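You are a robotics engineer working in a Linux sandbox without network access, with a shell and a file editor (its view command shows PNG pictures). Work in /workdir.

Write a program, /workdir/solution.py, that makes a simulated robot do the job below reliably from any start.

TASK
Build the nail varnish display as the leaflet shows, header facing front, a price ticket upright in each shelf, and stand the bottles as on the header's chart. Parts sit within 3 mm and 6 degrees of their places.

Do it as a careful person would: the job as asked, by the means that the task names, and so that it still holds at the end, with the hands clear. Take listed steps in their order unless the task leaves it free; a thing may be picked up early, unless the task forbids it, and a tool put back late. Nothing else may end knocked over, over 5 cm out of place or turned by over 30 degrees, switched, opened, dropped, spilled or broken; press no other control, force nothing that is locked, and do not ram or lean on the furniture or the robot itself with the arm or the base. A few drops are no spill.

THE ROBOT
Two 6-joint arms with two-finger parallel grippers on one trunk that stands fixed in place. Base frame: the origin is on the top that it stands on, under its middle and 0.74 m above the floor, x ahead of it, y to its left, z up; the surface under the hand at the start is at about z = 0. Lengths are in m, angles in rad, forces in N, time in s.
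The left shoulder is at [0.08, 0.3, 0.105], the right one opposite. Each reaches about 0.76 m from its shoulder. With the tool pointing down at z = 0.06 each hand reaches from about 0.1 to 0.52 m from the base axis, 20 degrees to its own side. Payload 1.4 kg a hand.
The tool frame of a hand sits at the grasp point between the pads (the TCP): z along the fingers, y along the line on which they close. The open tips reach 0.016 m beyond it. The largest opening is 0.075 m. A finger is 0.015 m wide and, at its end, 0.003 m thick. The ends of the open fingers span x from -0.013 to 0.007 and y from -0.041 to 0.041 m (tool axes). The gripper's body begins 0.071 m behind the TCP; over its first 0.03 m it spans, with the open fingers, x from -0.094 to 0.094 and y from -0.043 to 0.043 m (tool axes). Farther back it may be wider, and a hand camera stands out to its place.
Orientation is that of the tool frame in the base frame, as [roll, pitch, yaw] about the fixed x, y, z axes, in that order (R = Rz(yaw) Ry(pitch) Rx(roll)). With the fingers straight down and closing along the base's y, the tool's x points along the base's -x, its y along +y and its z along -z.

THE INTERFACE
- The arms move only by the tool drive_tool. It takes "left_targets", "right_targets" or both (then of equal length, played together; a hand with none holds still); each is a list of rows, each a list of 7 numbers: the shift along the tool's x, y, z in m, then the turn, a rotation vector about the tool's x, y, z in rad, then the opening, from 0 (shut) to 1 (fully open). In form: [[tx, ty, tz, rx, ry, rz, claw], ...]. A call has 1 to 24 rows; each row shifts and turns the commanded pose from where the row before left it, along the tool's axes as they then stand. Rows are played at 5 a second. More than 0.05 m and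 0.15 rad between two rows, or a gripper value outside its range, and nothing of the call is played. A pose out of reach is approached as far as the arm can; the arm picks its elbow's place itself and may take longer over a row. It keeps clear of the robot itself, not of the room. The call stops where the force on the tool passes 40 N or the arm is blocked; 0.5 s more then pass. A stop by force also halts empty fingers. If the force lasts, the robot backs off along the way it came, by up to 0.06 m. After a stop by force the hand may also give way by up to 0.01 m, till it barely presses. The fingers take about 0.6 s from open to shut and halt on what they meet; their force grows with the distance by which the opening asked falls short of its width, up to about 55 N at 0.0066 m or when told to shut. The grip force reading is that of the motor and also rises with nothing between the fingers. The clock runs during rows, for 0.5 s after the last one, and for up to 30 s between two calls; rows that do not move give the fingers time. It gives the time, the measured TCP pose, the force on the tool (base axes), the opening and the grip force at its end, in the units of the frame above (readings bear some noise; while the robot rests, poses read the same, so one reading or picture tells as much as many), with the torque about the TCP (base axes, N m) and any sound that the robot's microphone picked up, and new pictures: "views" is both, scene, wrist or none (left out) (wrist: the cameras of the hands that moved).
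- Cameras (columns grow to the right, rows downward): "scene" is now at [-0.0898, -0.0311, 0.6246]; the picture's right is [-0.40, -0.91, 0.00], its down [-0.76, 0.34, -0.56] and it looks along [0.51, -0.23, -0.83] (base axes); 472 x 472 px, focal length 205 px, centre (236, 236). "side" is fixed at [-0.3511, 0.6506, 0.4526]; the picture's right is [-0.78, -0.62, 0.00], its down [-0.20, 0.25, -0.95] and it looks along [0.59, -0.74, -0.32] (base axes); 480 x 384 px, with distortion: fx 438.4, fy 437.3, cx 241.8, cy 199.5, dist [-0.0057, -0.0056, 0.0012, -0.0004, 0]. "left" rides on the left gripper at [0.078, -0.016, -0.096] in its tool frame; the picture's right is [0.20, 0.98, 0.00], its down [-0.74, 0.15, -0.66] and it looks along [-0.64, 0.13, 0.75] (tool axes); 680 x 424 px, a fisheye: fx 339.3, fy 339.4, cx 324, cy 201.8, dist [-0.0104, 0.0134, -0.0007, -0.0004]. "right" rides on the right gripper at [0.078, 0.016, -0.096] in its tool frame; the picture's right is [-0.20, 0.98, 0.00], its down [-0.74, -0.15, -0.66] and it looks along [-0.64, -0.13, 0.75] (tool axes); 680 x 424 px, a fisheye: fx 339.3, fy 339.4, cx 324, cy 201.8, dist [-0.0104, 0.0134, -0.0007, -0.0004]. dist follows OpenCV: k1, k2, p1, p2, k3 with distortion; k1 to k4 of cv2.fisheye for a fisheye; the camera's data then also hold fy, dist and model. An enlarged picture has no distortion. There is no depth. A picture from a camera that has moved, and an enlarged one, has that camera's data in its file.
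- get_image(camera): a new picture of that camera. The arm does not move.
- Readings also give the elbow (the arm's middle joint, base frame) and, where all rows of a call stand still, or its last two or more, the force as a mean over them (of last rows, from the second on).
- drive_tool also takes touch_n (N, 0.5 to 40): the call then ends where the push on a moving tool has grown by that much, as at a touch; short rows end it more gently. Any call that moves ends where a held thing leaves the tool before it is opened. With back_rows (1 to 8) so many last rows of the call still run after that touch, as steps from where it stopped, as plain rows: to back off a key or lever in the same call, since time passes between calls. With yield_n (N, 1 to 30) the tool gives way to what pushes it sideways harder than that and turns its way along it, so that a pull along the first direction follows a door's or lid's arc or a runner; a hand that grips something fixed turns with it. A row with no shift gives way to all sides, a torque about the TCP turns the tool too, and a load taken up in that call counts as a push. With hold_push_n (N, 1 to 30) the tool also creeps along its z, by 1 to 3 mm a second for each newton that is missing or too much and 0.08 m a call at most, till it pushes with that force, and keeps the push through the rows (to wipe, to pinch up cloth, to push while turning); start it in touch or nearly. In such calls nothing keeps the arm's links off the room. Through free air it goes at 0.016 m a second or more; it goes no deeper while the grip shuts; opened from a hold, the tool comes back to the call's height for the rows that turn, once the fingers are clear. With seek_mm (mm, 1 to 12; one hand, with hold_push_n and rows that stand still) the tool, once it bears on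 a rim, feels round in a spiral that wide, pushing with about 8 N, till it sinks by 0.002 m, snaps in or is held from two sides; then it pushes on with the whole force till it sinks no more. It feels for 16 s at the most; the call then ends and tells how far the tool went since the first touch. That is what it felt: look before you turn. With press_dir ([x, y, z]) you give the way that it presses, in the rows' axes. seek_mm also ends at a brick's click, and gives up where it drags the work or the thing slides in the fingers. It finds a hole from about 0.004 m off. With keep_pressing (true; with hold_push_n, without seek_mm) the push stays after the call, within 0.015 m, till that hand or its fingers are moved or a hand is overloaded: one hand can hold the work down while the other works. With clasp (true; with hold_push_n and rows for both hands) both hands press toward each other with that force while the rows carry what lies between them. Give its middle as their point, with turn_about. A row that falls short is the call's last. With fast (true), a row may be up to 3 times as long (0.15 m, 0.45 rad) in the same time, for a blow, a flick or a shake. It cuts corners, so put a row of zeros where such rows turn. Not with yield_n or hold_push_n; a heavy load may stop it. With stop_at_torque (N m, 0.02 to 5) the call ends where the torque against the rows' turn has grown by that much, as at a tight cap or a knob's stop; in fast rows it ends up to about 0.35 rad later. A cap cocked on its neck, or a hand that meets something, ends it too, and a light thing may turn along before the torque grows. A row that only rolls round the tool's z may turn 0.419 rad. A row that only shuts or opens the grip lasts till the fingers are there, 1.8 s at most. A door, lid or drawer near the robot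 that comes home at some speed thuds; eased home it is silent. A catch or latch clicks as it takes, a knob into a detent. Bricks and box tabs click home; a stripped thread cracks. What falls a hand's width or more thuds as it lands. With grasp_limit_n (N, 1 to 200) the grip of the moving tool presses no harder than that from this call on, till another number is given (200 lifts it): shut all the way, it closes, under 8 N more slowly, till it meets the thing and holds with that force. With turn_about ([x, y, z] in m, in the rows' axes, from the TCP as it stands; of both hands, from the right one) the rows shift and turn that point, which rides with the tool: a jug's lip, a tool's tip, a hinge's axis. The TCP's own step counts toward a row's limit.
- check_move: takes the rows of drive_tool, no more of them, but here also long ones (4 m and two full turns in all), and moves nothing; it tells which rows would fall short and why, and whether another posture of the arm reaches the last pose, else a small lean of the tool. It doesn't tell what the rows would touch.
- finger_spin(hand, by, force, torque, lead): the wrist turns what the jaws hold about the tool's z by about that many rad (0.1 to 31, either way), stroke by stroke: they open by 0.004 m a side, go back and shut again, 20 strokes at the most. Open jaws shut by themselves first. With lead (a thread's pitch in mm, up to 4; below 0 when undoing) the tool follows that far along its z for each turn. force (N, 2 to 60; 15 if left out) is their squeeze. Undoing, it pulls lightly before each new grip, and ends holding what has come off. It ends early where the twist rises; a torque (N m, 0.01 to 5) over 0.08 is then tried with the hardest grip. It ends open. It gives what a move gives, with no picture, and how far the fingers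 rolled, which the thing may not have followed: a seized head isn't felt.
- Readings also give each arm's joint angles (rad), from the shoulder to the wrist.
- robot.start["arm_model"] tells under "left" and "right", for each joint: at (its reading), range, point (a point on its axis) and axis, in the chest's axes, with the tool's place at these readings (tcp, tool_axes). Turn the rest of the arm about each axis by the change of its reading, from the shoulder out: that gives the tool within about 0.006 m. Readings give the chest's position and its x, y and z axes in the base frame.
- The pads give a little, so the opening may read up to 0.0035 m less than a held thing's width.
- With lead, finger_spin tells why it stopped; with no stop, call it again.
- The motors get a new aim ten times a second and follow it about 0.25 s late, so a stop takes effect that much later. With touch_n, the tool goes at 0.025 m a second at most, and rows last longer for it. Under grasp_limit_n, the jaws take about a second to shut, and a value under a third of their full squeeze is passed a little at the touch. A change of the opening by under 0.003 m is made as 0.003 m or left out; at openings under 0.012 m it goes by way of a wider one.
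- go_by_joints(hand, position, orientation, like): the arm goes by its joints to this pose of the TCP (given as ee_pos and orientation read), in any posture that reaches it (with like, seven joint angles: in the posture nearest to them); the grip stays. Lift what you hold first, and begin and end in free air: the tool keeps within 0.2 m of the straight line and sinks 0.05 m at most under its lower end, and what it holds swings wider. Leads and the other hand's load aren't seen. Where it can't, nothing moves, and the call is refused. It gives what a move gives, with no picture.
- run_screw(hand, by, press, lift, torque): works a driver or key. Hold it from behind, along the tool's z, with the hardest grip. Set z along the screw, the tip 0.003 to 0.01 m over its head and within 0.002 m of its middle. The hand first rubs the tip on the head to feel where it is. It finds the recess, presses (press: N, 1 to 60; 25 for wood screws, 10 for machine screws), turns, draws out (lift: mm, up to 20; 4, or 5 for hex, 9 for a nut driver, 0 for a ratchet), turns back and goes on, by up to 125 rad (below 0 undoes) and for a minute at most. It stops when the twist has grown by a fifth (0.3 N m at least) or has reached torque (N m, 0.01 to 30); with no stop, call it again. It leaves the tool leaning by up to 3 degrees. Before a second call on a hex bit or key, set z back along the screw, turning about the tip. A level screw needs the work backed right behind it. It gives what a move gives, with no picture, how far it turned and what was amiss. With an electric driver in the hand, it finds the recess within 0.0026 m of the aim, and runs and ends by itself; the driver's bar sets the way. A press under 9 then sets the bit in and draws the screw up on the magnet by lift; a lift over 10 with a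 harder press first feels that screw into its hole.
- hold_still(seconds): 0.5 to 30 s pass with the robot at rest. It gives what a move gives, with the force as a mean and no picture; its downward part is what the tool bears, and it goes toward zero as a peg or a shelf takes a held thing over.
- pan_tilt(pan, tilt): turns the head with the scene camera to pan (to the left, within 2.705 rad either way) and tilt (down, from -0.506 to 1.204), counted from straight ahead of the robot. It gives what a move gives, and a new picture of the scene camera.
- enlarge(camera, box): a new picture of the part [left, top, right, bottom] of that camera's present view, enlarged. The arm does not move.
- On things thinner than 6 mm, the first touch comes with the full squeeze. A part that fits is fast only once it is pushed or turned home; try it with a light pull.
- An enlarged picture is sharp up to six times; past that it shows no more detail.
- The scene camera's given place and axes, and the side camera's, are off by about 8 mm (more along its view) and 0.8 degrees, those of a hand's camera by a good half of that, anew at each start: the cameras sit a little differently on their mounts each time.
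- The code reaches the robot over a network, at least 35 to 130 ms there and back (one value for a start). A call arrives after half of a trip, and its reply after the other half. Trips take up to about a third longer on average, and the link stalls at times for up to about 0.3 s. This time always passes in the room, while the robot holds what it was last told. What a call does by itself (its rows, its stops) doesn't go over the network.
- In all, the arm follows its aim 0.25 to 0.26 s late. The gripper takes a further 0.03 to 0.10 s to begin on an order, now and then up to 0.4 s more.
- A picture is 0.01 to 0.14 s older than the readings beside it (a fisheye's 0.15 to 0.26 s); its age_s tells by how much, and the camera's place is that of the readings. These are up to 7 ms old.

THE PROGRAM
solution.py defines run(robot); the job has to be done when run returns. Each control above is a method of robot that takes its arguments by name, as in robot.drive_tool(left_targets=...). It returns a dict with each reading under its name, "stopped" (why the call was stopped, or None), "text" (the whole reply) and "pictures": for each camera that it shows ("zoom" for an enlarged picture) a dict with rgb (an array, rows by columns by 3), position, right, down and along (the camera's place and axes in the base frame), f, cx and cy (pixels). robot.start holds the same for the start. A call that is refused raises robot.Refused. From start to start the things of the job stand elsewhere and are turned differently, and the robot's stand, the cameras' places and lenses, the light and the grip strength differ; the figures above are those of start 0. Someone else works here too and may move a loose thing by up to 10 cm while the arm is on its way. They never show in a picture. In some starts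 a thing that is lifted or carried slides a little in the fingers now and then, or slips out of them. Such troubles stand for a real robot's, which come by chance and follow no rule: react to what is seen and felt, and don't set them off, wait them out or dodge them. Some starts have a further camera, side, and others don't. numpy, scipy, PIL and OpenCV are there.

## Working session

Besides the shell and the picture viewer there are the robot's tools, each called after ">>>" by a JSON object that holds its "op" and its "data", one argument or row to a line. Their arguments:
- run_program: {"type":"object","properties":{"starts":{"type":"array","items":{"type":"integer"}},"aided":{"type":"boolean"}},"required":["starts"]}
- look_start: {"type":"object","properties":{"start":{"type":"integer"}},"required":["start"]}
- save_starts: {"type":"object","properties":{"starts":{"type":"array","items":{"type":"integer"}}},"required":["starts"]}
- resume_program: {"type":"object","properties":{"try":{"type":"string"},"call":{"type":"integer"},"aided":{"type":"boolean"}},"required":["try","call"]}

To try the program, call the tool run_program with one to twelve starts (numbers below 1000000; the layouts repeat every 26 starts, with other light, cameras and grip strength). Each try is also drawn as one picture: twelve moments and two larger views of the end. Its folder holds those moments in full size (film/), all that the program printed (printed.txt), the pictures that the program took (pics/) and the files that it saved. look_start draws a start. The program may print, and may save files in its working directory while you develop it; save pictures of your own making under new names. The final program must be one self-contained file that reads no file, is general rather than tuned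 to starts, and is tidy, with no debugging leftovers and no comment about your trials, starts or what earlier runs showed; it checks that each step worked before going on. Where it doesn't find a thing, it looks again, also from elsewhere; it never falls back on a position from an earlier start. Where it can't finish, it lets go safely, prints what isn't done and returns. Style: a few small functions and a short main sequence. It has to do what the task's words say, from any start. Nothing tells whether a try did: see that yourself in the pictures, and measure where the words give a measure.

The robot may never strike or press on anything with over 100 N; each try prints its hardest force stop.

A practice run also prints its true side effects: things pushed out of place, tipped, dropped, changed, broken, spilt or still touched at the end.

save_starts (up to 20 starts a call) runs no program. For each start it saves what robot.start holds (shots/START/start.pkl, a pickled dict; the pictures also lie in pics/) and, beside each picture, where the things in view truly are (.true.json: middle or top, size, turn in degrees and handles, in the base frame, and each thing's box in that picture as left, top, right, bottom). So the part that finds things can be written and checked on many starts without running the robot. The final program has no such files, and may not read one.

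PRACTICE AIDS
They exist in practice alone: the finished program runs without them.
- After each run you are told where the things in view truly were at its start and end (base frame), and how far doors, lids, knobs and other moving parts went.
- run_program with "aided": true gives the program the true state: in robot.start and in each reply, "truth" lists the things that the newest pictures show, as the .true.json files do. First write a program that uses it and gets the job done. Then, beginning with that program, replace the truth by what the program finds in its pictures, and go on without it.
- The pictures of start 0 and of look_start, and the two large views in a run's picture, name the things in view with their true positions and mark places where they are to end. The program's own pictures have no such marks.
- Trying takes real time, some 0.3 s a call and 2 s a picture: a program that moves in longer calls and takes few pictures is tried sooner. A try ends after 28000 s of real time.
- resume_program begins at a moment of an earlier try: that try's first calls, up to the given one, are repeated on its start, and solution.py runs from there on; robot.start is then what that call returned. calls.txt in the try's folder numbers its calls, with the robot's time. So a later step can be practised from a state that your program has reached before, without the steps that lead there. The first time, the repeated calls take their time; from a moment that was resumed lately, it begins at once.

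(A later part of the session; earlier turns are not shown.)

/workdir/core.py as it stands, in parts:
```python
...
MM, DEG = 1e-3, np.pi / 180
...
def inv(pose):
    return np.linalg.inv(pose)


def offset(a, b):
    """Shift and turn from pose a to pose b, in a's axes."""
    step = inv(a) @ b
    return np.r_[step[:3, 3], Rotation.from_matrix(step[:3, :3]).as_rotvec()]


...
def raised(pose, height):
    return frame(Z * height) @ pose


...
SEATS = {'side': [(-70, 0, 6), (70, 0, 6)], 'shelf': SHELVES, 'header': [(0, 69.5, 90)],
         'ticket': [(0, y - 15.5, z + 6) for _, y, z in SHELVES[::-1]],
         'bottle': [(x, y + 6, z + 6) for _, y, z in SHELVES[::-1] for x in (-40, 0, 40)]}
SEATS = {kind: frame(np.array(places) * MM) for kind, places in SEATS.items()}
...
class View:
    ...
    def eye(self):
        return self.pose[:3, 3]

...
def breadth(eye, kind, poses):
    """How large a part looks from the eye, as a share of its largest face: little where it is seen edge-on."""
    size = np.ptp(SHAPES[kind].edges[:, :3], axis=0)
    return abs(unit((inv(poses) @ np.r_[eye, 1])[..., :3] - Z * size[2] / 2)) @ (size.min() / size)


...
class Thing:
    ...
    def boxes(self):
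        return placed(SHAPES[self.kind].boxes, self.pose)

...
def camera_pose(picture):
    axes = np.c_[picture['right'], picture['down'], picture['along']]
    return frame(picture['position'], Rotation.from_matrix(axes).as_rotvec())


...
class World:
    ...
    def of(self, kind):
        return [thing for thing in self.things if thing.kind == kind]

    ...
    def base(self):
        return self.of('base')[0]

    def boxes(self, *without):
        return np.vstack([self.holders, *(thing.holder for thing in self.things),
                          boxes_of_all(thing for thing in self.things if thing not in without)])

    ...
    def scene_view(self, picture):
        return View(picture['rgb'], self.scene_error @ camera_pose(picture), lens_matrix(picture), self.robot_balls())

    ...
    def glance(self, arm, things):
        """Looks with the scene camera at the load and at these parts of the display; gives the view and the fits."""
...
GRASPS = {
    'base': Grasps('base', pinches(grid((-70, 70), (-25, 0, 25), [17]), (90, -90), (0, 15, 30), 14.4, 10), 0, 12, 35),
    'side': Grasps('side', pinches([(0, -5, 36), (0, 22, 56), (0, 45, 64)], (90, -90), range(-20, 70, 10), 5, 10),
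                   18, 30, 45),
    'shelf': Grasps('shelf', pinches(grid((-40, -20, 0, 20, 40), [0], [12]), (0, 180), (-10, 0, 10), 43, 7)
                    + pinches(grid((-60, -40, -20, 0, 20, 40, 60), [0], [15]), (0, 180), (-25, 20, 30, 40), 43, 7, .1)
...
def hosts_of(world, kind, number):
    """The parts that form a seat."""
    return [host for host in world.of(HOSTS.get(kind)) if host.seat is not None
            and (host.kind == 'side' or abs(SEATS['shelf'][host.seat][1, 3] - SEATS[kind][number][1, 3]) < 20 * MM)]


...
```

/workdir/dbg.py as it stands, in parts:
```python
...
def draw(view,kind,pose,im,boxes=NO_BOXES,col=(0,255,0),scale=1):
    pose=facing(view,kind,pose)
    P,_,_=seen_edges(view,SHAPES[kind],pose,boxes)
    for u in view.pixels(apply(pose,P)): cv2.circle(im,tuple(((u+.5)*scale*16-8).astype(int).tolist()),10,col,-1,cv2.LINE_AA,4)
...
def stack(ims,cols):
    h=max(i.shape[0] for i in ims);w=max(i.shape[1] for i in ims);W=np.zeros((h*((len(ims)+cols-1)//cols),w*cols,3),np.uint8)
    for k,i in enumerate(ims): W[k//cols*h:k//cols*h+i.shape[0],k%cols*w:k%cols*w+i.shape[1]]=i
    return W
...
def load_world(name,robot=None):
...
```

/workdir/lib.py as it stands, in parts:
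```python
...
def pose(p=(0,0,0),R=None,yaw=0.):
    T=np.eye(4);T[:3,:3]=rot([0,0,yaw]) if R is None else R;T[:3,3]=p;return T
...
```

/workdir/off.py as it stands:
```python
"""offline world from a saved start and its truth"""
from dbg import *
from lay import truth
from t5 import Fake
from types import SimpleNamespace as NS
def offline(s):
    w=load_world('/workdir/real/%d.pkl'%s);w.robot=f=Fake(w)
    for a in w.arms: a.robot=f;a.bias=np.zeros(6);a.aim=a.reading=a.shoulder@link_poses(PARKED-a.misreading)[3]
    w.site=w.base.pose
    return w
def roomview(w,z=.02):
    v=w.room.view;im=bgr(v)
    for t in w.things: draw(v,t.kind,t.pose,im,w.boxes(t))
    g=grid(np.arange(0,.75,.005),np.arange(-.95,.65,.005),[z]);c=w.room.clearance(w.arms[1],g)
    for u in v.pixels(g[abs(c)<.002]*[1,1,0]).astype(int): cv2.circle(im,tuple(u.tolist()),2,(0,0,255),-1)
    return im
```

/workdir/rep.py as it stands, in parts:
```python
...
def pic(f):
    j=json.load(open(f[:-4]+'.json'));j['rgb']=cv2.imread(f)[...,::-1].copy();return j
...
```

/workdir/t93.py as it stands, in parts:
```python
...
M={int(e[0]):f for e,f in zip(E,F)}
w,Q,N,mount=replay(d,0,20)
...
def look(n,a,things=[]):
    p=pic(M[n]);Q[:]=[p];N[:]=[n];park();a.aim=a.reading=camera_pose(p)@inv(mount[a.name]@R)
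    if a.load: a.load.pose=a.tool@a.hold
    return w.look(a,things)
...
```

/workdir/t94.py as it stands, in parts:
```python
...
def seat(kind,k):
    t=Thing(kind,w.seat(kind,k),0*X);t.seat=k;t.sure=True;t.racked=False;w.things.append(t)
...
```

```bash
cd /workdir && cat > t95.py <<'E'
import t93
from t93 import *
w=t93.w=load_world('pics/w517.pkl',t93.w.robot);a=w.arms[0];hd=w.of('header')[0];hd.racked=False
p=pic(M[389]);a.reading=camera_pose(p)@inv(mount['left']@R);G=GRASPS['header']
g=min(G.tools,key=lambda g:np.linalg.norm(offset(raised(hd.pose,.038)@g,a.tool)*[1,1,1,.1,.1,.1]));print(fmt(offset(np.eye(4),g)))
a.load=hd;a.hold=inv(g);a.gap=2.2*MM;ims=[];hosts=hosts_of(w,'header',0)
for n in (389,396,405,412,423,434,449,454,463,470,485,490,497,504,519,528,537):
    if n==528: a.load=None;a.gap=.023
    b0=w.base.pose;v,f=look(n,a,hosts)
    print(n,'base %.2f/%.2f'%(f[w.base].quality,f[w.base].seen),fmt(offset(b0,f[w.base].pose)) if f[w.base].seen else '','| he',fmt(offset(w.seat('header',0),hd.pose)),'| hold',fmt(offset(inv(g),a.hold)))
    for h in hosts:
        if f[h].seen: print('      side',h.seat,'%.2f/%.2f'%(f[h].quality,f[h].seen),fmt(offset(w.seat('header',0),f[h].pose@inv(SEATS['side'][h.seat])@SEATS['header'][0])))
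    if a.load:
        Q[:]=[pic(M[n+1]),pic(M[n+2])];N[:]=[0,0];w.enlarged=lambda things: w.scene_view(Q[1])
        vs,fs=w.glance(a,hosts);print('      glance base %.2f'%fs[w.base].quality,'breadth %.2f'%breadth(vs.eye,'header',hd.pose),hd in fs)
    im=bgr(v)
    for h in hosts: draw(v,'side',w.seat('side',h.seat),im,w.boxes(h))
    if a.load: draw(v,'header',hd.pose,im,w.boxes(hd),(255,0,0))
    ims.append(cv2.resize(im[:200,200:500],(390,260)))
cv2.imwrite('pics/a.png',stack(ims,4))
E
python3 t95.py
```

```text
38.9 0.0 120.1 0.0 130.0 0.0
389 base 0.47/0.42 1.8 -0.3 2.7 -0.6 0.1 0.7 | he 166.7 97.5 -58.6 3.7 -3.8 -102.4 | hold 0.8 -2.4 -2.5 -0.3 -0.4 0.4
      side 1 0.72/0.33 -0.3 -0.5 -0.9 -0.1 -0.1 -0.0
      glance base 0.56 breadth 0.66 True
396 base 0.00/0.00  | he -2.2 0.3 48.9 0.9 1.6 -0.2 | hold 3.1 -0.4 15.7 -0.5 -0.1 -0.3
      side 1 0.70/0.08 0.8 -3.3 1.0 1.0 0.2 -0.1
      glance base 0.73 breadth 0.08 False
405 base 0.00/0.00  | he 1.6 6.0 59.0 -0.5 0.3 -0.4 | hold 3.1 -0.4 15.7 -0.5 -0.1 -0.3
      glance base 0.68 breadth 0.12 False
412 base 0.00/0.00  | he 3.4 6.3 38.8 -0.8 -0.6 -0.3 | hold 3.1 -0.4 15.7 -0.5 -0.1 -0.3
      side 1 0.79/0.10 1.1 -2.0 1.3 0.6 0.4 -0.0
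      glance base 0.68 breadth 0.12 False
423 base 0.00/0.00  | he 2.7 6.7 38.6 -1.0 -0.7 -0.3 | hold 3.1 -0.4 15.7 -0.5 -0.1 -0.3
      side 1 0.71/0.09 0.7 -2.6 1.0 0.7 0.2 -0.0
      glance base 0.66 breadth 0.11 False
434 base 0.00/0.00  | he 2.1 4.1 38.7 -1.1 -1.0 -0.5 | hold 3.1 -0.4 15.7 -0.5 -0.1 -0.3
      side 1 0.57/0.10 0.4 -2.7 0.6 0.7 0.1 0.0
      glance base 0.70 breadth 0.12 False
449 base 0.00/0.00  | he -0.9 10.8 -4.0 0.5 0.3 0.2 | hold 3.2 -2.0 -2.3 -0.2 -0.2 0.3
      side 1 0.89/0.18 2.2 -2.3 0.7 0.1 0.6 -0.3
      glance base 0.68 breadth 0.09 False
454 base 0.00/0.00  | he 5.1 -2.5 39.6 -0.4 -0.4 0.3 | hold 3.5 -2.3 -2.4 -0.3 -0.4 0.5
      glance base 0.72 breadth 0.09 False
463 base 0.00/0.00  | he 9.5 5.5 36.7 -0.3 -3.6 0.7 | hold 10.8 -2.6 -5.7 -0.4 -3.8 0.6
      glance base 0.69 breadth 0.09 False
470 base 0.00/0.00  | he 6.5 1.8 21.5 -1.1 -1.2 0.7 | hold 10.7 -2.7 -5.7 -0.4 -3.8 0.7
      side 1 0.81/0.12 1.7 -3.4 2.3 1.0 0.7 -0.1
      glance base 0.72 breadth 0.10 False
485 base 0.00/0.00  | he -1.0 10.7 -2.3 0.2 0.1 0.3 | hold 10.4 -2.4 -5.7 -0.3 -3.7 0.5
      side 1 0.89/0.19 2.2 -3.3 0.6 0.2 0.7 -0.2
      glance base 0.70 breadth 0.10 False
490 base 0.00/0.00  | he 5.5 -4.8 41.6 -0.7 -0.6 0.6 | hold 10.4 -2.4 -5.7 -0.3 -3.7 0.5
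      glance base 0.74 breadth 0.08 False
497 base 0.00/0.00  | he 1.0 3.8 38.0 -0.1 0.1 0.2 | hold 10.4 -2.6 -5.7 -0.4 -3.7 0.6
      side 1 0.74/0.06 1.4 -1.9 1.9 0.8 0.4 -0.1
      glance base 0.71 breadth 0.10 False
504 base 0.00/0.00  | he 2.5 4.1 20.9 -0.7 -0.8 0.1 | hold 10.2 -2.5 -5.7 -0.4 -3.7 0.6
      side 1 0.81/0.12 0.7 -2.1 1.0 0.6 0.3 -0.0
      glance base 0.70 breadth 0.10 False
519 base 0.00/0.00  | he -1.5 8.6 -3.0 0.3 0.2 0.1 | hold 10.0 -2.2 -5.7 -0.2 -3.6 0.4
      side 1 0.85/0.16 1.2 -2.6 0.6 0.0 0.4 -0.0
      glance base 0.68 breadth 0.09 False
528 base 0.00/0.00  | he -1.5 8.6 -3.0 0.3 0.2 0.1 | hold 10.0 -2.2 -5.7 -0.2 -3.6 0.4
      side 1 0.88/0.19 1.6 -3.1 0.7 0.2 0.4 -0.2
537 base 0.41/0.27 0.8 -3.3 0.2 -0.0 0.1 -0.2 | he -1.5 8.6 -3.0 0.3 0.2 0.1 | hold 10.0 -2.2 -5.7 -0.2 -3.6 0.4
      side 0 0.06/0.44 -4.0 3.1 -0.1 -0.3 -0.6 0.8
      side 1 0.17/0.26 9.0 12.0 -1.3 -3.2 2.2 -1.4
```

View /workdir/pics/a.png

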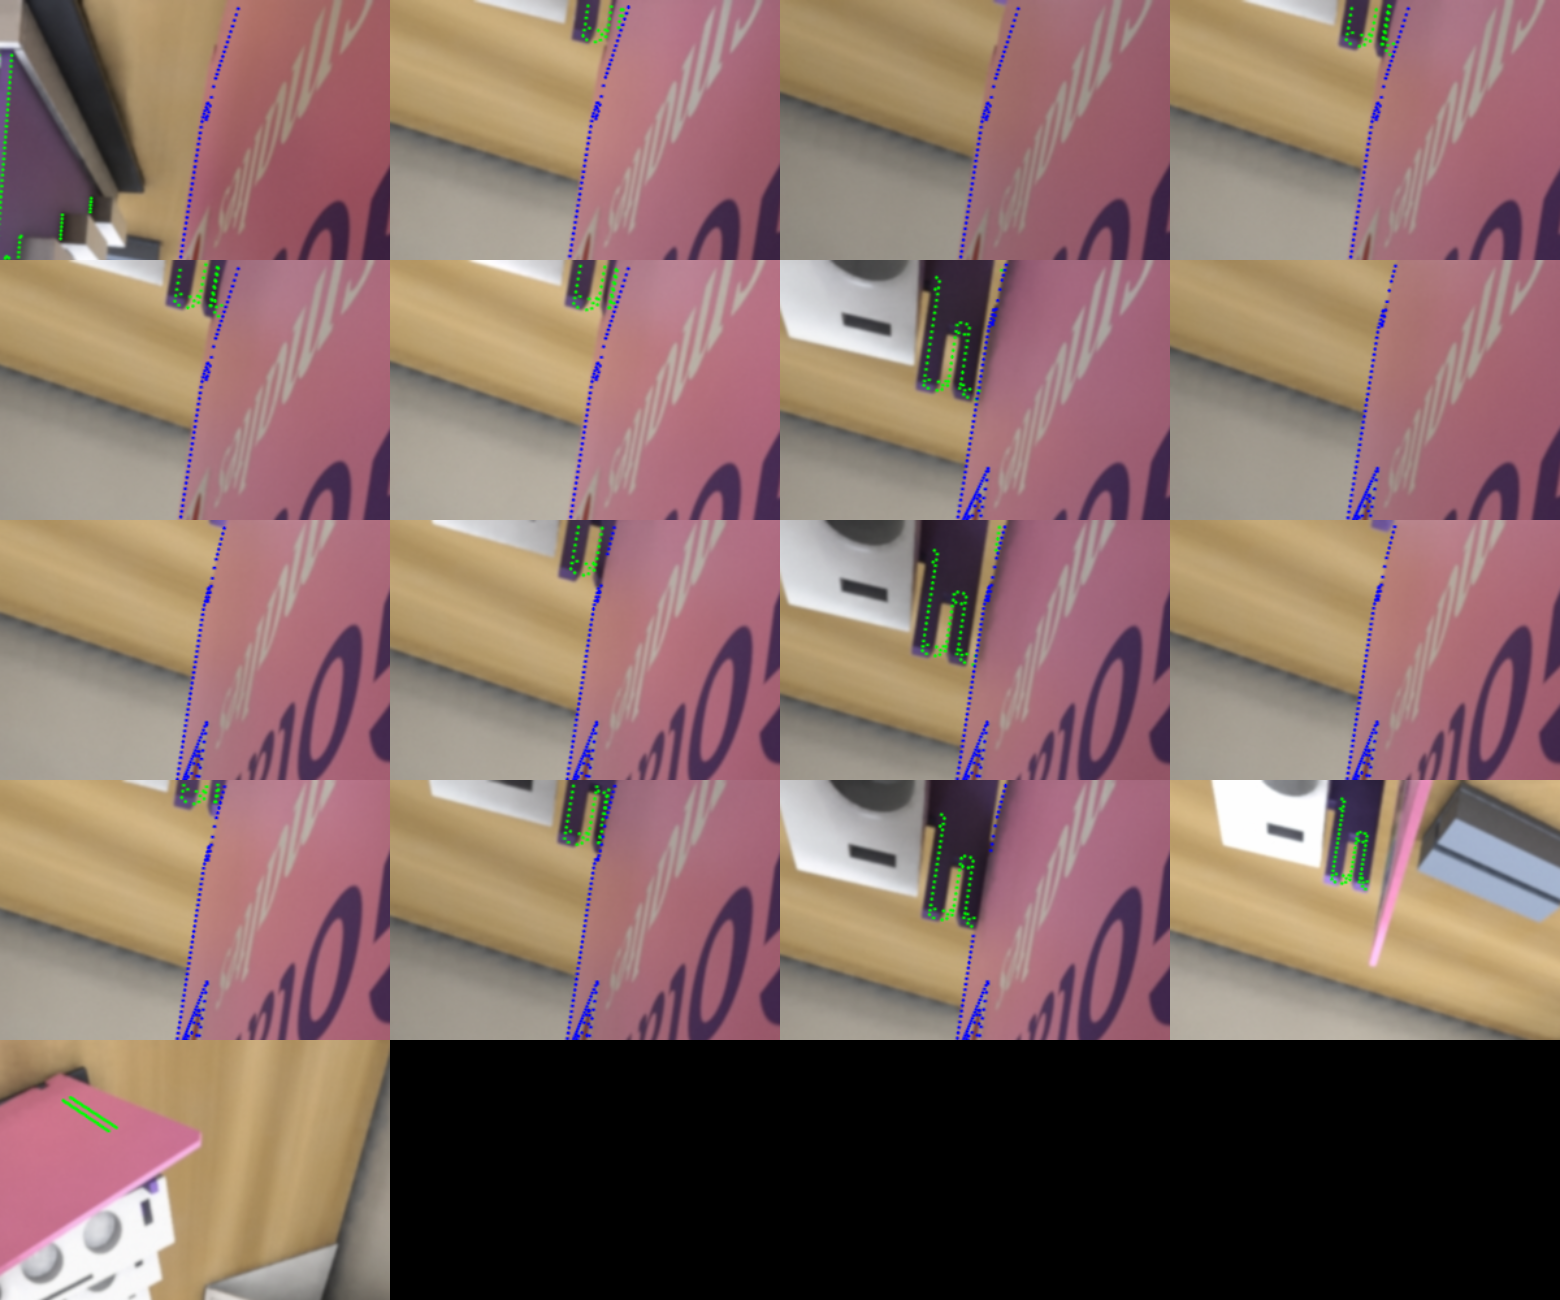

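```bash
cd /workdir && ls && wc -l src/* solution.py && cat ed.py && cmp solution.py final_v4.py && echo same
```

```text
__pycache__
ana1.py
ana2.py
ana3.py
ana4.py
bench.py
bench2.py
bench3.py
build.py
cols.pkl
core.py
core_before.py
core_old.py
d1.txt
d2.txt
dbg.py
dev.py
dry.py
e1.py
e2.py
e3.py
e4.py
e5.py
e6.py
e7.py
ed.py
endv.py
exp1.py
exp2.py
exp3.py
exp4.py
exp5.py
feas.py
feas2.py
final_v1.py
final_v2.py
final_v3.py
final_v4.py
fit1.py
fit2.py
fit3.py
joints.txt
lay.py
lib.py
m2.py
mkreal.py
mont.py
mos.py
o1.txt
o2.txt
off.py
off2.py
pics
plot.py
pv.py
real
rect.py
rep.py
resume.txt
runs
shots
solution.py
src
src_049
src_v2
src_v3
start0
sumr.py
surveys
sweepres.pkl
t1.py
t10.py
t11.py
t12.py
t13.py
t14.py
t15.py
t16.py
t17.py
t18.py
t19.py
t2.py
t20.py
t21.py
t22.py
t23.py
t24.py
t25.py
t26.py
t27.py
t28.py
t3.py
t30.py
t31.py
t32.py
t33.py
t34.py
t35.py
t36.py
t37.py
t38.py
t39.py
t4.py
t40.py
t41.py
t42.py
t43.py
t44.py
t45.py
t46.py
t47.py
t48.py
t49.py
t5.py
t50.py
t51.py
t52.py
t53.py
t54.py
t55.py
t56.py
t57.py
t58.py
t59.py
t6.py
t60.py
t61.py
t62.py
t63.py
t64.py
t65.py
t66.py
t67.py
t68.py
t7.py
t70.py
t71.py
t72.py
t73.py
t74.py
t75.py
t76.py
t77.py
t78.py
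t79.py
t8.py
t80.py
t81.py
t82.py
t83.py
t84.py
t85.py
t86.py
t87.py
t88.py
t89.py
t9.py
t90.py
t91.py
t92.py
t93.py
t94.py
t95.py
tidy1.py
tints.pkl
trk.py
   159 src/1_geometry.py
   147 src/2_parts.py
   240 src/3_vision.py
   241 src/4_arm.py
   442 src/5_world.py
   396 src/6_planner.py
   297 src/7_skills.py
   199 src/8_job.py
  2121 solution.py
  4242 total
def sub(f,a,b):
    s=open(f).read();assert s.count(a)==1,(f,a,s.count(a));open(f,'w').write(s.replace(a,b))
def span(f,a,b,new):
    s=open(f).read();i=s.index(a);j=s.index(b,i+1) if b else len(s);open(f,'w').write(s[:i]+new+s[j:])
import glob
G,PA,V,A,W,P,K,J=sorted(glob.glob('/workdir/src/*.py'))
same
```

```bash
cd /workdir && cat src/job.py 2>/dev/null || ls src
```

```text
1_geometry.py
2_parts.py
3_vision.py
4_arm.py
5_world.py
6_planner.py
7_skills.py
8_job.py
```

```bash
cd /workdir && cat src/7_skills.py src/8_job.py
```

```text
# ---------------------------------------------------------------- handling

HOSTS = {'shelf': 'side', 'header': 'side', 'ticket': 'shelf', 'bottle': 'shelf'}
GROPES = np.outer([0, 1, -1, 2, -2, 0], [4 * MM, 2.2 * MM])  # where the header is tried, along and across its slots
PRESSED = -3 * MM  # the level to which a part is pushed into its seat
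WIGGLE = np.array([np.sqrt(np.sin(t)) * np.array([np.cos(4 * t), np.sin(4 * t), 0, 0, 0, np.sin(3 * t)])
                   for t in np.linspace(0, 3.14, 20)]) * np.repeat([5 * MM, DEG], 3)


def grab(world, move):
    """Looks at the thing from just before the grasp, and closes the fingers on it; gives the tool's pose there."""
    arm, thing = move.arm, move.thing
    arm.grip(move.opening)
    travel(world, arm, approach(arm, thing.kind, move.start @ move.first_turn @ move.grasp))
    neighbours = [other for other in world.movable(thing) if distance(other.pose, thing.pose) < .1]
    thing.vagueness = np.inf
    thing.sure = world.look(arm, [thing] + neighbours)[1][thing].quality > GOOD_FIT
    if thing.kind == 'ticket':  # the fingers will undo its lean
        thing.pose = thing.pose @ frame(Z * 13 * MM, -X * offset(move.start, thing.pose)[3]) @ frame(-Z * 13 * MM)
    goal, change = thing.pose @ move.first_turn @ move.grasp, offset(move.start, thing.pose)
    moved = np.linalg.norm(change[:3]) > 10 * MM or np.linalg.norm(change[3:]) > 5 * DEG
    if not thing.sure or moved or arm.leeway(arm.solve(goal)) < 0:
        raise Trouble(f'the {thing.kind} is not where it was')
    arm.settle(arm.tool_at(approach(arm, thing.kind, backed(goal, -4 * MM))), 2.5 * MM)
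    free_bias = arm.bias
    arm.settle(goal, 3.5 * MM)
    if thing.kind == 'header' and distance(arm.tool, goal) < 16 * MM:  # its face is wide enough for a grasp beside
        beside = frame(offset(goal, arm.tool)[:3] * [1, 0, 1])
        goal, move.grasp = goal @ beside, move.grasp @ beside
    if distance(arm.tool, goal) < 5 * MM:
        arm.grip(0, 8 if thing.kind == 'ticket' and move.width > 10 * MM else 200)
    if not arm.holds(move.width) or arm.gap > move.width + 3 * MM:
        arm.bias, thing.sure = free_bias, False
        release(arm, move)
        raise Trouble(f'the fingers missed the {thing.kind}')
    return goal


def pick(world, move):
    """Takes a thing and lifts it clear of its holder."""
    arm, thing, goal = move.arm, move.thing, grab(world, move)
    world.holders, thing.racked, thing.seat = np.vstack([world.holders, thing.holder]), False, None
    arm.load, arm.hold, arm.pinch = thing, inv(move.grasp), (move.width, move.opening)
    arm.glide(arm.line(4 * MM, arm.tool_at(lifted(arm, thing.kind, thing.pose, goal))))
    sight(world, move)


def drag(world, move):
    """The base is too heavy to hang from one rail, so that rail is eased up and the base is drawn over the table."""
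    arm, base = move.arm, world.base
    grab(world, move)
    tools = slide(base.pose, move.target) @ move.grasp
    try:
        arm.glide(arm.line(6 * MM, *raised(tools, 20 * MM), raised(tools[-1], 5 * MM)), 0)
    finally:
        world.shift_display(arm.tool @ inv(move.grasp))
        arm.glide([arm.solve(base.pose @ move.grasp)] * 3, 0)
        release(arm, move)
    base.sure, world.site = False, None
    world.look(arm, [])


def follow(world, move, hosts=()):
    """Checks on the load, and looks at the hosts as well; gives the fits."""
    arm, thing = move.arm, move.thing
    fits = world.look(arm, hosts)[1]
    if thing.kind == 'header':  # the hand's camera sees it edge-on
        from_afar = world.glance(arm, hosts)[1]
        fits = from_afar if thing in from_afar and from_afar[thing].quality > GOOD_FIT else fits
    if fits[thing].quality < GOOD_FIT and not arm.holds(move.width):
        arm.load = None
        world.remove(thing)
        raise Trouble(f'the {thing.kind} has left the fingers')
    return fits


def hosts_of(world, kind, number):
    """The parts that form a seat."""
    return [host for host in world.of(HOSTS.get(kind)) if host.seat is not None
            and (host.kind == 'side' or abs(SEATS['shelf'][host.seat][1, 3] - SEATS[kind][number][1, 3]) < 20 * MM)]


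def seen_seat(world, kind, number, fits):
    """A seat's pose, going by those of its hosts that have just been seen well."""
    seat = world.seat(kind, number)
    shifts = [offset(seat, host.pose @ inv(SEATS[host.kind][host.seat]) @ SEATS[kind][number])
              for host in hosts_of(world, kind, number) if fits[host].quality > GOOD_FIT and fits[host].seen > .15]
    return seat @ twist(np.mean(shifts or [np.zeros(6)], 0) * [1, 1, 1, 0, 0, 1])


def sight(world, move):
    """Looks at the load and at the parts that form its seat; gives where the load has to go."""
    if move.seat is None:
        follow(world, move)
        return move.target
    fits = follow(world, move, hosts_of(world, move.thing.kind, move.seat))
    if fits[world.base].quality < LOST_FIT and fits[world.base].seen > .2:
        world.base.sure = False
        raise Trouble('the display is not where it was')
    return seen_seat(world, move.thing.kind, move.seat, fits)


def slanted(way):
    """A ticket goes in with the corner on one side ahead; it drops level when it is let go."""
    return frame(X * way * 21.6 * MM, Y * way * 8 * DEG) @ frame(-X * way * 22.6 * MM)


def lower(world, move, way, swing, scatter):
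    """Feels the load down into its seat; gives how high it stays. If it is held up it is wiggled, or aimed anew."""
    def tool(level, wiggle=0):
        snug = X * way * 4 * MM * (top < rim)  # once its corner is in, a ticket is drawn against that end of the slot
        return target @ frame(Z * level + snug) @ twist(aside + wiggle) @ turn @ inv(arm.hold)

    def miss():
        return offset(target, arm.tool @ arm.hold @ inv(turn))

    arm, rim, target = move.arm, GRASPS[move.thing.kind].rim, sight(world, move)
    top, lifting, aside, misses = rim + 4 * MM, True, np.zeros(6), np.zeros(2, int)
    while top > PRESSED and misses.max() < 5:
        turn = frame([*GROPES[misses, [0, 1]] * (move.thing.kind == 'header'), 0]) @ slanted(way) @ move.last_turn
        goal = max(min(top, rim) - 8 * MM, PRESSED)
        first = [top] if lifting else [min(top + MM, 5 * MM - miss()[2])] * abs(way)
        arm.glide(arm.line(2 * MM, *map(tool, first + [goal] * 3), swing=swing * int(top > rim)))
        landing, enough = miss(), max(goal, -MM) + 3.2 * MM
        if landing[2] > enough:
            target = sight(world, move)
            if not way or landing[2] < rim - 4 * MM:
                arm.glide(arm.solve(tool(landing[2], WIGGLE)) - 6 * MM * arm.give())
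        top, lifting = goal, bool(min(landing[2], miss()[2]) > enough)
        if lifting:
            on_rim = int(landing[2] > rim - 8 * MM)
            top = max(landing[2], rim * on_rim) + 5 * MM
            misses[on_rim] += 1
            aside[:2] = np.clip(aside[:2] - landing[:2] / 2 + RANDOM.normal(0, scatter, 2), -3 * MM, 3 * MM)
    return miss()[2]


def astray(thing, target):
    """How far, at the most, the foot of a thing is from where it would be at the target."""
    balls = SHAPES[thing.kind].balls
    foot = balls[balls[:, 2] < balls[:, 2].min() + MM, :3]
    return np.linalg.norm(apply(thing.pose, foot) - apply(target, foot), axis=1).max()


def place(world, move):
    """Brings the load to its target and lets go once it is seen to be in."""
    arm, thing, grasps = move.arm, move.thing, GRASPS[move.thing.kind]

    def tool(level, way):
        return target @ frame(Z * level - Y * grasps.shy) @ slanted(way) @ move.last_turn @ inv(arm.hold)

    def ease(way):
        joints = arm.solve(np.array([tool(0, way), tool(grasps.hover, way)]))
        return min(arm.leeway(joints).min() / 5, clearance(world, arm, joints, arm.gap, world.boxes(thing)).min())

    def room_to_swing(side):
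        return clearance(world, arm, arm.aimed + side * SWING[0], arm.gap, world.boxes(thing), True)

    target, fitted = move.target, move.seat is not None or len(SHAPES[thing.kind].holder)
    way = max((-1, 1), key=ease) if thing.kind == 'ticket' else 0
    travel(world, arm, arm.solve(tool(grasps.hover, way)))
    swing = max((-1, 1), key=room_to_swing)
    for scatter in np.array([.35, .7, 1, 1.2]) * MM:
        target = sight(world, move)
        if arm.leeway(arm.solve(tool(grasps.hover, way))) < -.5 * DEG:
            raise Trouble(f'the {thing.kind} has slid too far in the fingers')
        arm.settle(tool(grasps.hover, way), (1.5 if fitted else 3) * MM, swing)
        if lower(world, move, way, swing, scatter) < (4 if fitted else 8) * MM:
            target = sight(world, move)
            if astray(thing, target @ slanted(way) @ move.last_turn) < (5 if way else 7) * MM or not fitted:
                break
        arm.glide(arm.line(3 * MM, raised(arm.tool, 8 * MM), tool(grasps.hover, way)))
    else:
        raise Trouble(f'the {thing.kind} does not go in')
    arm.glide([arm.joints] * 2, 0)
    release(arm, move)
    thing.seat, thing.vagueness, thing.pose = move.seat, np.inf, thing.pose if move.seat is None else target
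    fit = world.look(arm, [thing])[1][thing]
    thing.sure = fit.quality > LOST_FIT or fit.seen < .15


def release(arm, move):
    arm.load = None
    arm.grip(move.opening)
    arm.glide(arm.line(5 * MM, arm.tool_at(approach(arm, move.thing.kind, arm.tool))))


def let_go(arm):
    """Lowers a load that cannot be placed until it rests on something, and opens the fingers."""
    if arm.load:
        with suppress(Trouble):
            arm.play(arm.line(8 * MM, raised(arm.tool, -arm.load.pose[2, 3] - 20 * MM)), touch_n=12)
        arm.load = None
        arm.grip(arm.pinch[1])


def next_try(world, move, home, tries):
    """For the load as it now lies in the fingers: a move to its target, or else back home, or else to a free spot."""
    movable = move.thing in world.movable()
    for target, seat in [(move.target, move.seat)] * (tries < 2) + [(home, None)] * (tries < 4 or not movable):
        retry = best_move(world, [move.thing], target if seat is None else world.seat(move.thing.kind, seat))
        retry.seat = seat
        if retry.cost < CLEARING:
            return retry
    return relay(world, move.thing) if movable else retry


def carry(world, move):
    """Makes a move, and sees to it that the hand ends empty."""
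    arm, home, seat = move.arm, move.thing.levelled, move.seat
    for tries in range(7):
        try:
            if arm.load is None:
                pick(world, move)
            above = raised(move.target, GRASPS[move.thing.kind].hover) @ move.last_turn @ inv(arm.hold)
            if tries or arm.leeway(arm.solve(above)) < DEG:
                move = next_try(world, move, home, tries)
            place(world, move)
            break
        except Trouble:
            if arm.load is None:
                raise
            follow(world, move)
    if arm.load or move.seat != seat:
        raise Trouble(f'the {move.thing.kind} has not reached its place')


# ---------------------------------------------------------------- setting loose cards upright

class Card:
    """A flat part that can lean in its slot, by the angle most about the height pivot.

    Rows of x, z, heading, tilt and lean put the fingertips on either side of its edge; they may close to narrowest.
    """
    OPENING, TIPS = 19 * MM, Z * 13 * MM

    def __init__(self, kind, pivot, most, narrowest, rows):
        self.height, self.most = 2 * SHAPES[kind].boxes[0, 5], most * DEG
        self.pivot, self.narrowest = pivot * MM, narrowest * MM
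        places, angles = np.insert(rows[:, :2], 1, 0, 1) * MM, rows[:, 2:].T * DEG
        tools = frame(places, X * angles[2, :, None]) @ pointing(0 * X, *angles[:2]) @ frame(-self.TIPS)
        self.tools = tools[hand_fits(kind, backed(tools, -5 * MM), GRASPS[kind].back + 5 * MM)]

    def leaning(self, way):
        return frame(Z * self.pivot, -X * way * self.most) @ frame(-Z * self.pivot)


CARDS = {'header': Card('header', 17, 3, 3,
                        np.vstack([grid(range(-60, 61, 30), [125], (0, 180), range(-30, 70, 15), [0]),
                                   grid((-76, 76), (75, 95, 115), (0, 180), range(0, 120, 10), [0])])),
         # the hand leans forward, to keep off the bottles behind the ticket
         'ticket': Card('ticket', 5, 6, 6, grid((-20, -17, 17, 20), [29], (0, 180), range(-30, 60, 10), (14, 19, 24)))}


def reach_round(world, thing):
    """Brings the hand that has the most room for it to just before a card's edge; gives that arm and its grasp."""
    def ease(arm):
        joints = np.array([arm.solve(tools), approach(arm, thing.kind, tools)])
        room = clearance(world, arm, joints, Card.OPENING, world.boxes(thing))
        return np.minimum((arm.leeway(joints) - DEG) / 30, room + MM).min(0)

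    tools = world.seat(thing.kind, thing.seat) @ CARDS[thing.kind].tools
    arm, eases = max(((arm, ease(arm)) for arm in world.ready_arms), key=lambda pair: pair[1].max())
    if eases.max() < 0:
        raise Trouble(f'no room to reach round the {thing.kind}')
    arm.grip(Card.OPENING)
    travel(world, arm, approach(arm, thing.kind, tools[eases.argmax()]))
    return arm, CARDS[thing.kind].tools[eases.argmax()]


def find_lean(world, arm, thing):
    """Looks how far a card leans, from -1 (to the front) to 1 (to the back); also gives its seat."""
    card, boxes = CARDS[thing.kind], world.boxes(thing)
    view, fits = world.look(arm, hosts_of(world, thing.kind, thing.seat))
    seat, play = seen_seat(world, thing.kind, thing.seat, fits), spread((1.5, .5, .5), (.7, .4, .7))
    fit = max((track(view, thing.kind, seat @ card.leaning(way), play, boxes) for way in (0, -1, 1)),
              key=lambda fit: fit.quality)
    by_top = apply(inv(seat) @ fit.pose, Z * card.height)[1] / (card.height - card.pivot)
    lean = (by_top - offset(seat, fit.pose)[3]) / 2 / card.most
    return lean * (fit.quality > LOST_FIT), seat


def tip_upright(world, arm, thing, goal):
    """Closes the fingertips round a card's edge in small steps, short of a squeeze, until the card stands upright."""
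    card = CARDS[thing.kind]
    arm.settle(arm.tool_at(approach(arm, thing.kind, backed(goal, -8 * MM))), 2.5 * MM)
    free_bias = arm.bias
    arm.settle(goal, 2 * MM)
    for gap in np.arange(card.OPENING, card.narrowest, -3.1 * MM)[1:]:
        arm.grip(gap, 4)
        if abs(find_lean(world, arm, thing)[0]) < .4:
            break
    arm.bias = free_bias
    arm.grip(card.OPENING)
    arm.glide(arm.line(5 * MM, arm.tool_at(approach(arm, thing.kind, arm.tool))))


# ---------------------------------------------------------------- the job

def fold(arm):
    """Lifts an arm from where it starts and folds it away."""
    start = arm.aimed
    lifted = start + np.array([0, -15, 10, 5, 0, 0]) * DEG
    corners = [start, lifted, np.r_[start[0], PARKED[1:]], PARKED]
    arm.glide(np.vstack([between(a, b, 22 * MM)[1:] for a, b in zip(corners, corners[1:])]), 0)


def calibrate(world, arm):
    """Has an arm look at the base from many sides. An arm that gets too few good views is not used."""
    visited, good = [PARKED], 0
    for reach in (.33, .33, .3, .25, .25, .3, .22, .22, .3, .36, .4, .44, .48, .5):
        joints, scores = viewpoints(world, arm, apply(world.base.pose, grid((-.06, .06), (-.06, .06), [.03])), reach)
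        if len(joints) and good < 8:
            visited.append(joints[np.argmax(scores + .5 * np.linalg.norm(joints[:, None] - visited, axis=-1).min(1))])
            with suppress(Trouble):
                travel(world, arm, visited[-1])
                if world.base_has_gone():
                    park(world)
                    world.survey()
                else:
                    good += world.look(arm)[1][world.base].quality > GOOD_FIT
            arm.calibrated = good > 3


def inspect(world, points, subject=None):
    """Looks at the points from the best place that a hand can get to, if there is any."""
    views = [(score - .6 * reach, arm, joints) for arm in world.ready_arms for reach in (.22, .3, .42)
             for joints, score in zip(*viewpoints(world, arm, points, reach, subject))]
    for _, arm, joints in sorted(views, key=lambda view: -view[0])[:45:15]:
        with suppress(Trouble):
            travel(world, arm, joints)
            return world.look(arm)[0]


def search(world, unsearched):
    """Looks at the likeliest of the places that the scene camera left open; gives those that remain."""
    fellows = boxes_of_all(thing for thing in world.things if thing.kind in world.missing() and thing.seat is None)
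    promise = 1 / (.03 + box_distance(unsearched, fellows if len(fellows) else world.boxes()))
    near = np.linalg.norm(unsearched[:, None] - unsearched, axis=-1) < .07
    patch = near[np.argmax(np.sqrt(near.sum(1)) * promise)]
    view = inspect(world, unsearched[patch] + Z * .01)
    seen = patch & view.sees(unsearched + Z * .01, world.boxes()) if view else patch
    return unsearched[~(seen if seen.sum() > 3 else patch)]


def confirm(world, thing):
    """Looks at a doubtful find, or at the header's chart. What three looks do not confirm is forgotten."""
    if thing.sure and thing.kind == 'header':
        inspect(world, apply(thing.pose, CHART - Y * 2 * MM))
    else:
        inspect(world, apply(thing.pose, SHAPES[thing.kind].balls[:, :3]), thing)
    thing.inspections = 0 if thing.sure else thing.inspections + 1
    if thing.inspections > 2 and thing is not world.base:
        world.remove(thing)


def take_stock(world):
    """Looks round until every part is known, and has been seen from two sides."""
    unsearched = []
    for _ in range(25):
        if world.doubtful():
            confirm(world, world.doubtful()[0])
        elif world.missing():
            unsearched = search(world, unsearched if len(unsearched) else world.room.hiding_places(world.boxes()))
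    world.align_scene()
    world.map_room()


def park(world):
    for arm in world.arms:
        if abs(arm.aimed - PARKED).max() > 3 * DEG:
            travel(world, arm, PARKED)


def refresh(world):
    """Looks the table over anew if anything has gone from where it was."""
    if world.missing() or not all(thing.sure for thing in world.things if thing.seat is None):
        park(world)
        world.survey()
        world.base.sure = True
    if world.missing() or world.doubtful():
        take_stock(world)
    if world.missing() or world.doubtful():
        world.setbacks += 2
        raise Trouble('not found: ' + ', '.join(world.missing() + [thing.kind for thing in world.doubtful()]))


def persist(world, step, *details):
    """Repeats a step until it tells that there is nothing left to do, and bears a few setbacks."""
    world.setbacks = 0
    for _ in range(20):
        try:
            refresh(world)
            if step(world, *details):
                return
        except Trouble:
            world.setbacks += 1
            if world.setbacks > 8 or any(arm.load for arm in world.arms):
                raise
    raise Trouble('no headway')


def set_up_base(world):
    """Draws the base to where the arms can build on it, and makes room round it."""
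    if world.site is None:
        world.site = choose_site(world)
    if distance(world.base.pose, world.site) > 5 * MM or abs(offset(world.base.pose, world.site)[5]) > 3 * DEG:
        move = next_move(world, [world.base], world.site)
        return (drag if move.thing is world.base else carry)(world, move)
    for thing in hemmed_in(world):
        return carry(world, unblocked(world, relay(world, thing)))
    return True


def fill_seat(world, kind, number):
    thing = world.seated(kind, number)
    if thing and astray(thing, world.seat(kind, number)) < 6 * MM:
        return True
    if thing:
        thing.seat = None
    if (kind, number) == STEPS[0] and (distance(world.site, world.base.pose) > 20 * MM or world.setbacks > 4):
        world.site = None  # the bare base has been shifted, or stands badly after all
        return persist(world, set_up_base)
    world.site = world.base.pose
    things = [thing] if thing else [world.bottle_seats()[number]] if kind == 'bottle' else world.loose(kind)
    carry(world, next_move(world, things, world.seat(kind, number), number))
    if kind == 'ticket' and (ticket := world.seated(kind, number)):  # only its face shows whether it is level
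        inspect(world, apply(ticket.pose, SHAPES[kind].balls[:, :3]), ticket)


def get_ready(world):
    """Folds the arms away, surveys the table, calibrates the arms on the base, and finds the other parts."""
    for arm in world.arms:
        fold(arm)
    world.survey()
    for pan in (-.2, -.6, .2):
        if not world.of('base'):
            world.robot.pan_tilt(pan=pan, tilt=1.)
            world.survey()
    if not world.of('base'):
        raise Trouble('not found: base')
    for arm in world.arms[::-1]:
        calibrate(world, arm)
        world.map_room()
    take_stock(world)


def set_upright(world):
    """Goes over the header and the tickets, which a touch or a jolt may have tipped, until none of them leans."""
    for _ in range(6):
        leaning = []
        for thing in world.of('header') + world.of('ticket'):
            with suppress(Trouble):
                arm, grasp = reach_round(world, thing)
                lean, seat = find_lean(world, arm, thing)
                if abs(lean) > .5:
                    leaning.append(thing.kind)
                    tip_upright(world, arm, thing, seat @ frame(-Y * lean * .5 * MM) @ grasp)
        if not leaning:
            return
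    print('May still lean:', ', '.join(leaning))


def review(world):
    """Looks the display over with the hands clear. A part that is plainly not in its seat does not count as done."""
    park(world)
    view = world.close_up(world.things)[0]
    for thing, fit in world.observe(view, [thing for thing in world.things if thing.seat is not None]).items():
        if fit.plain and fit.quality < LOST_FIT:
            world.remove(thing)


def withdraw(world):
    """Empties the hands and folds the arms away, as far as that can be done safely."""
    for arm in world.arms:
        with suppress(Trouble, world.robot.Refused):
            let_go(arm)
    with suppress(Trouble, world.robot.Refused):
        if world.room:
            park(world)


def run(robot):
    world = World(robot)
    try:
        get_ready(world)
        persist(world, set_up_base)
        for kind, number in STEPS:
            persist(world, fill_seat, kind, number)
        set_upright(world)
        review(world)
    except Exception as trouble:
        print('Stopped:', trouble)
    withdraw(world)
    if world.empty_seats():
        print('Not done:', ', '.join(f'{kind} {number + 1}' for kind, number in world.empty_seats()))
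```

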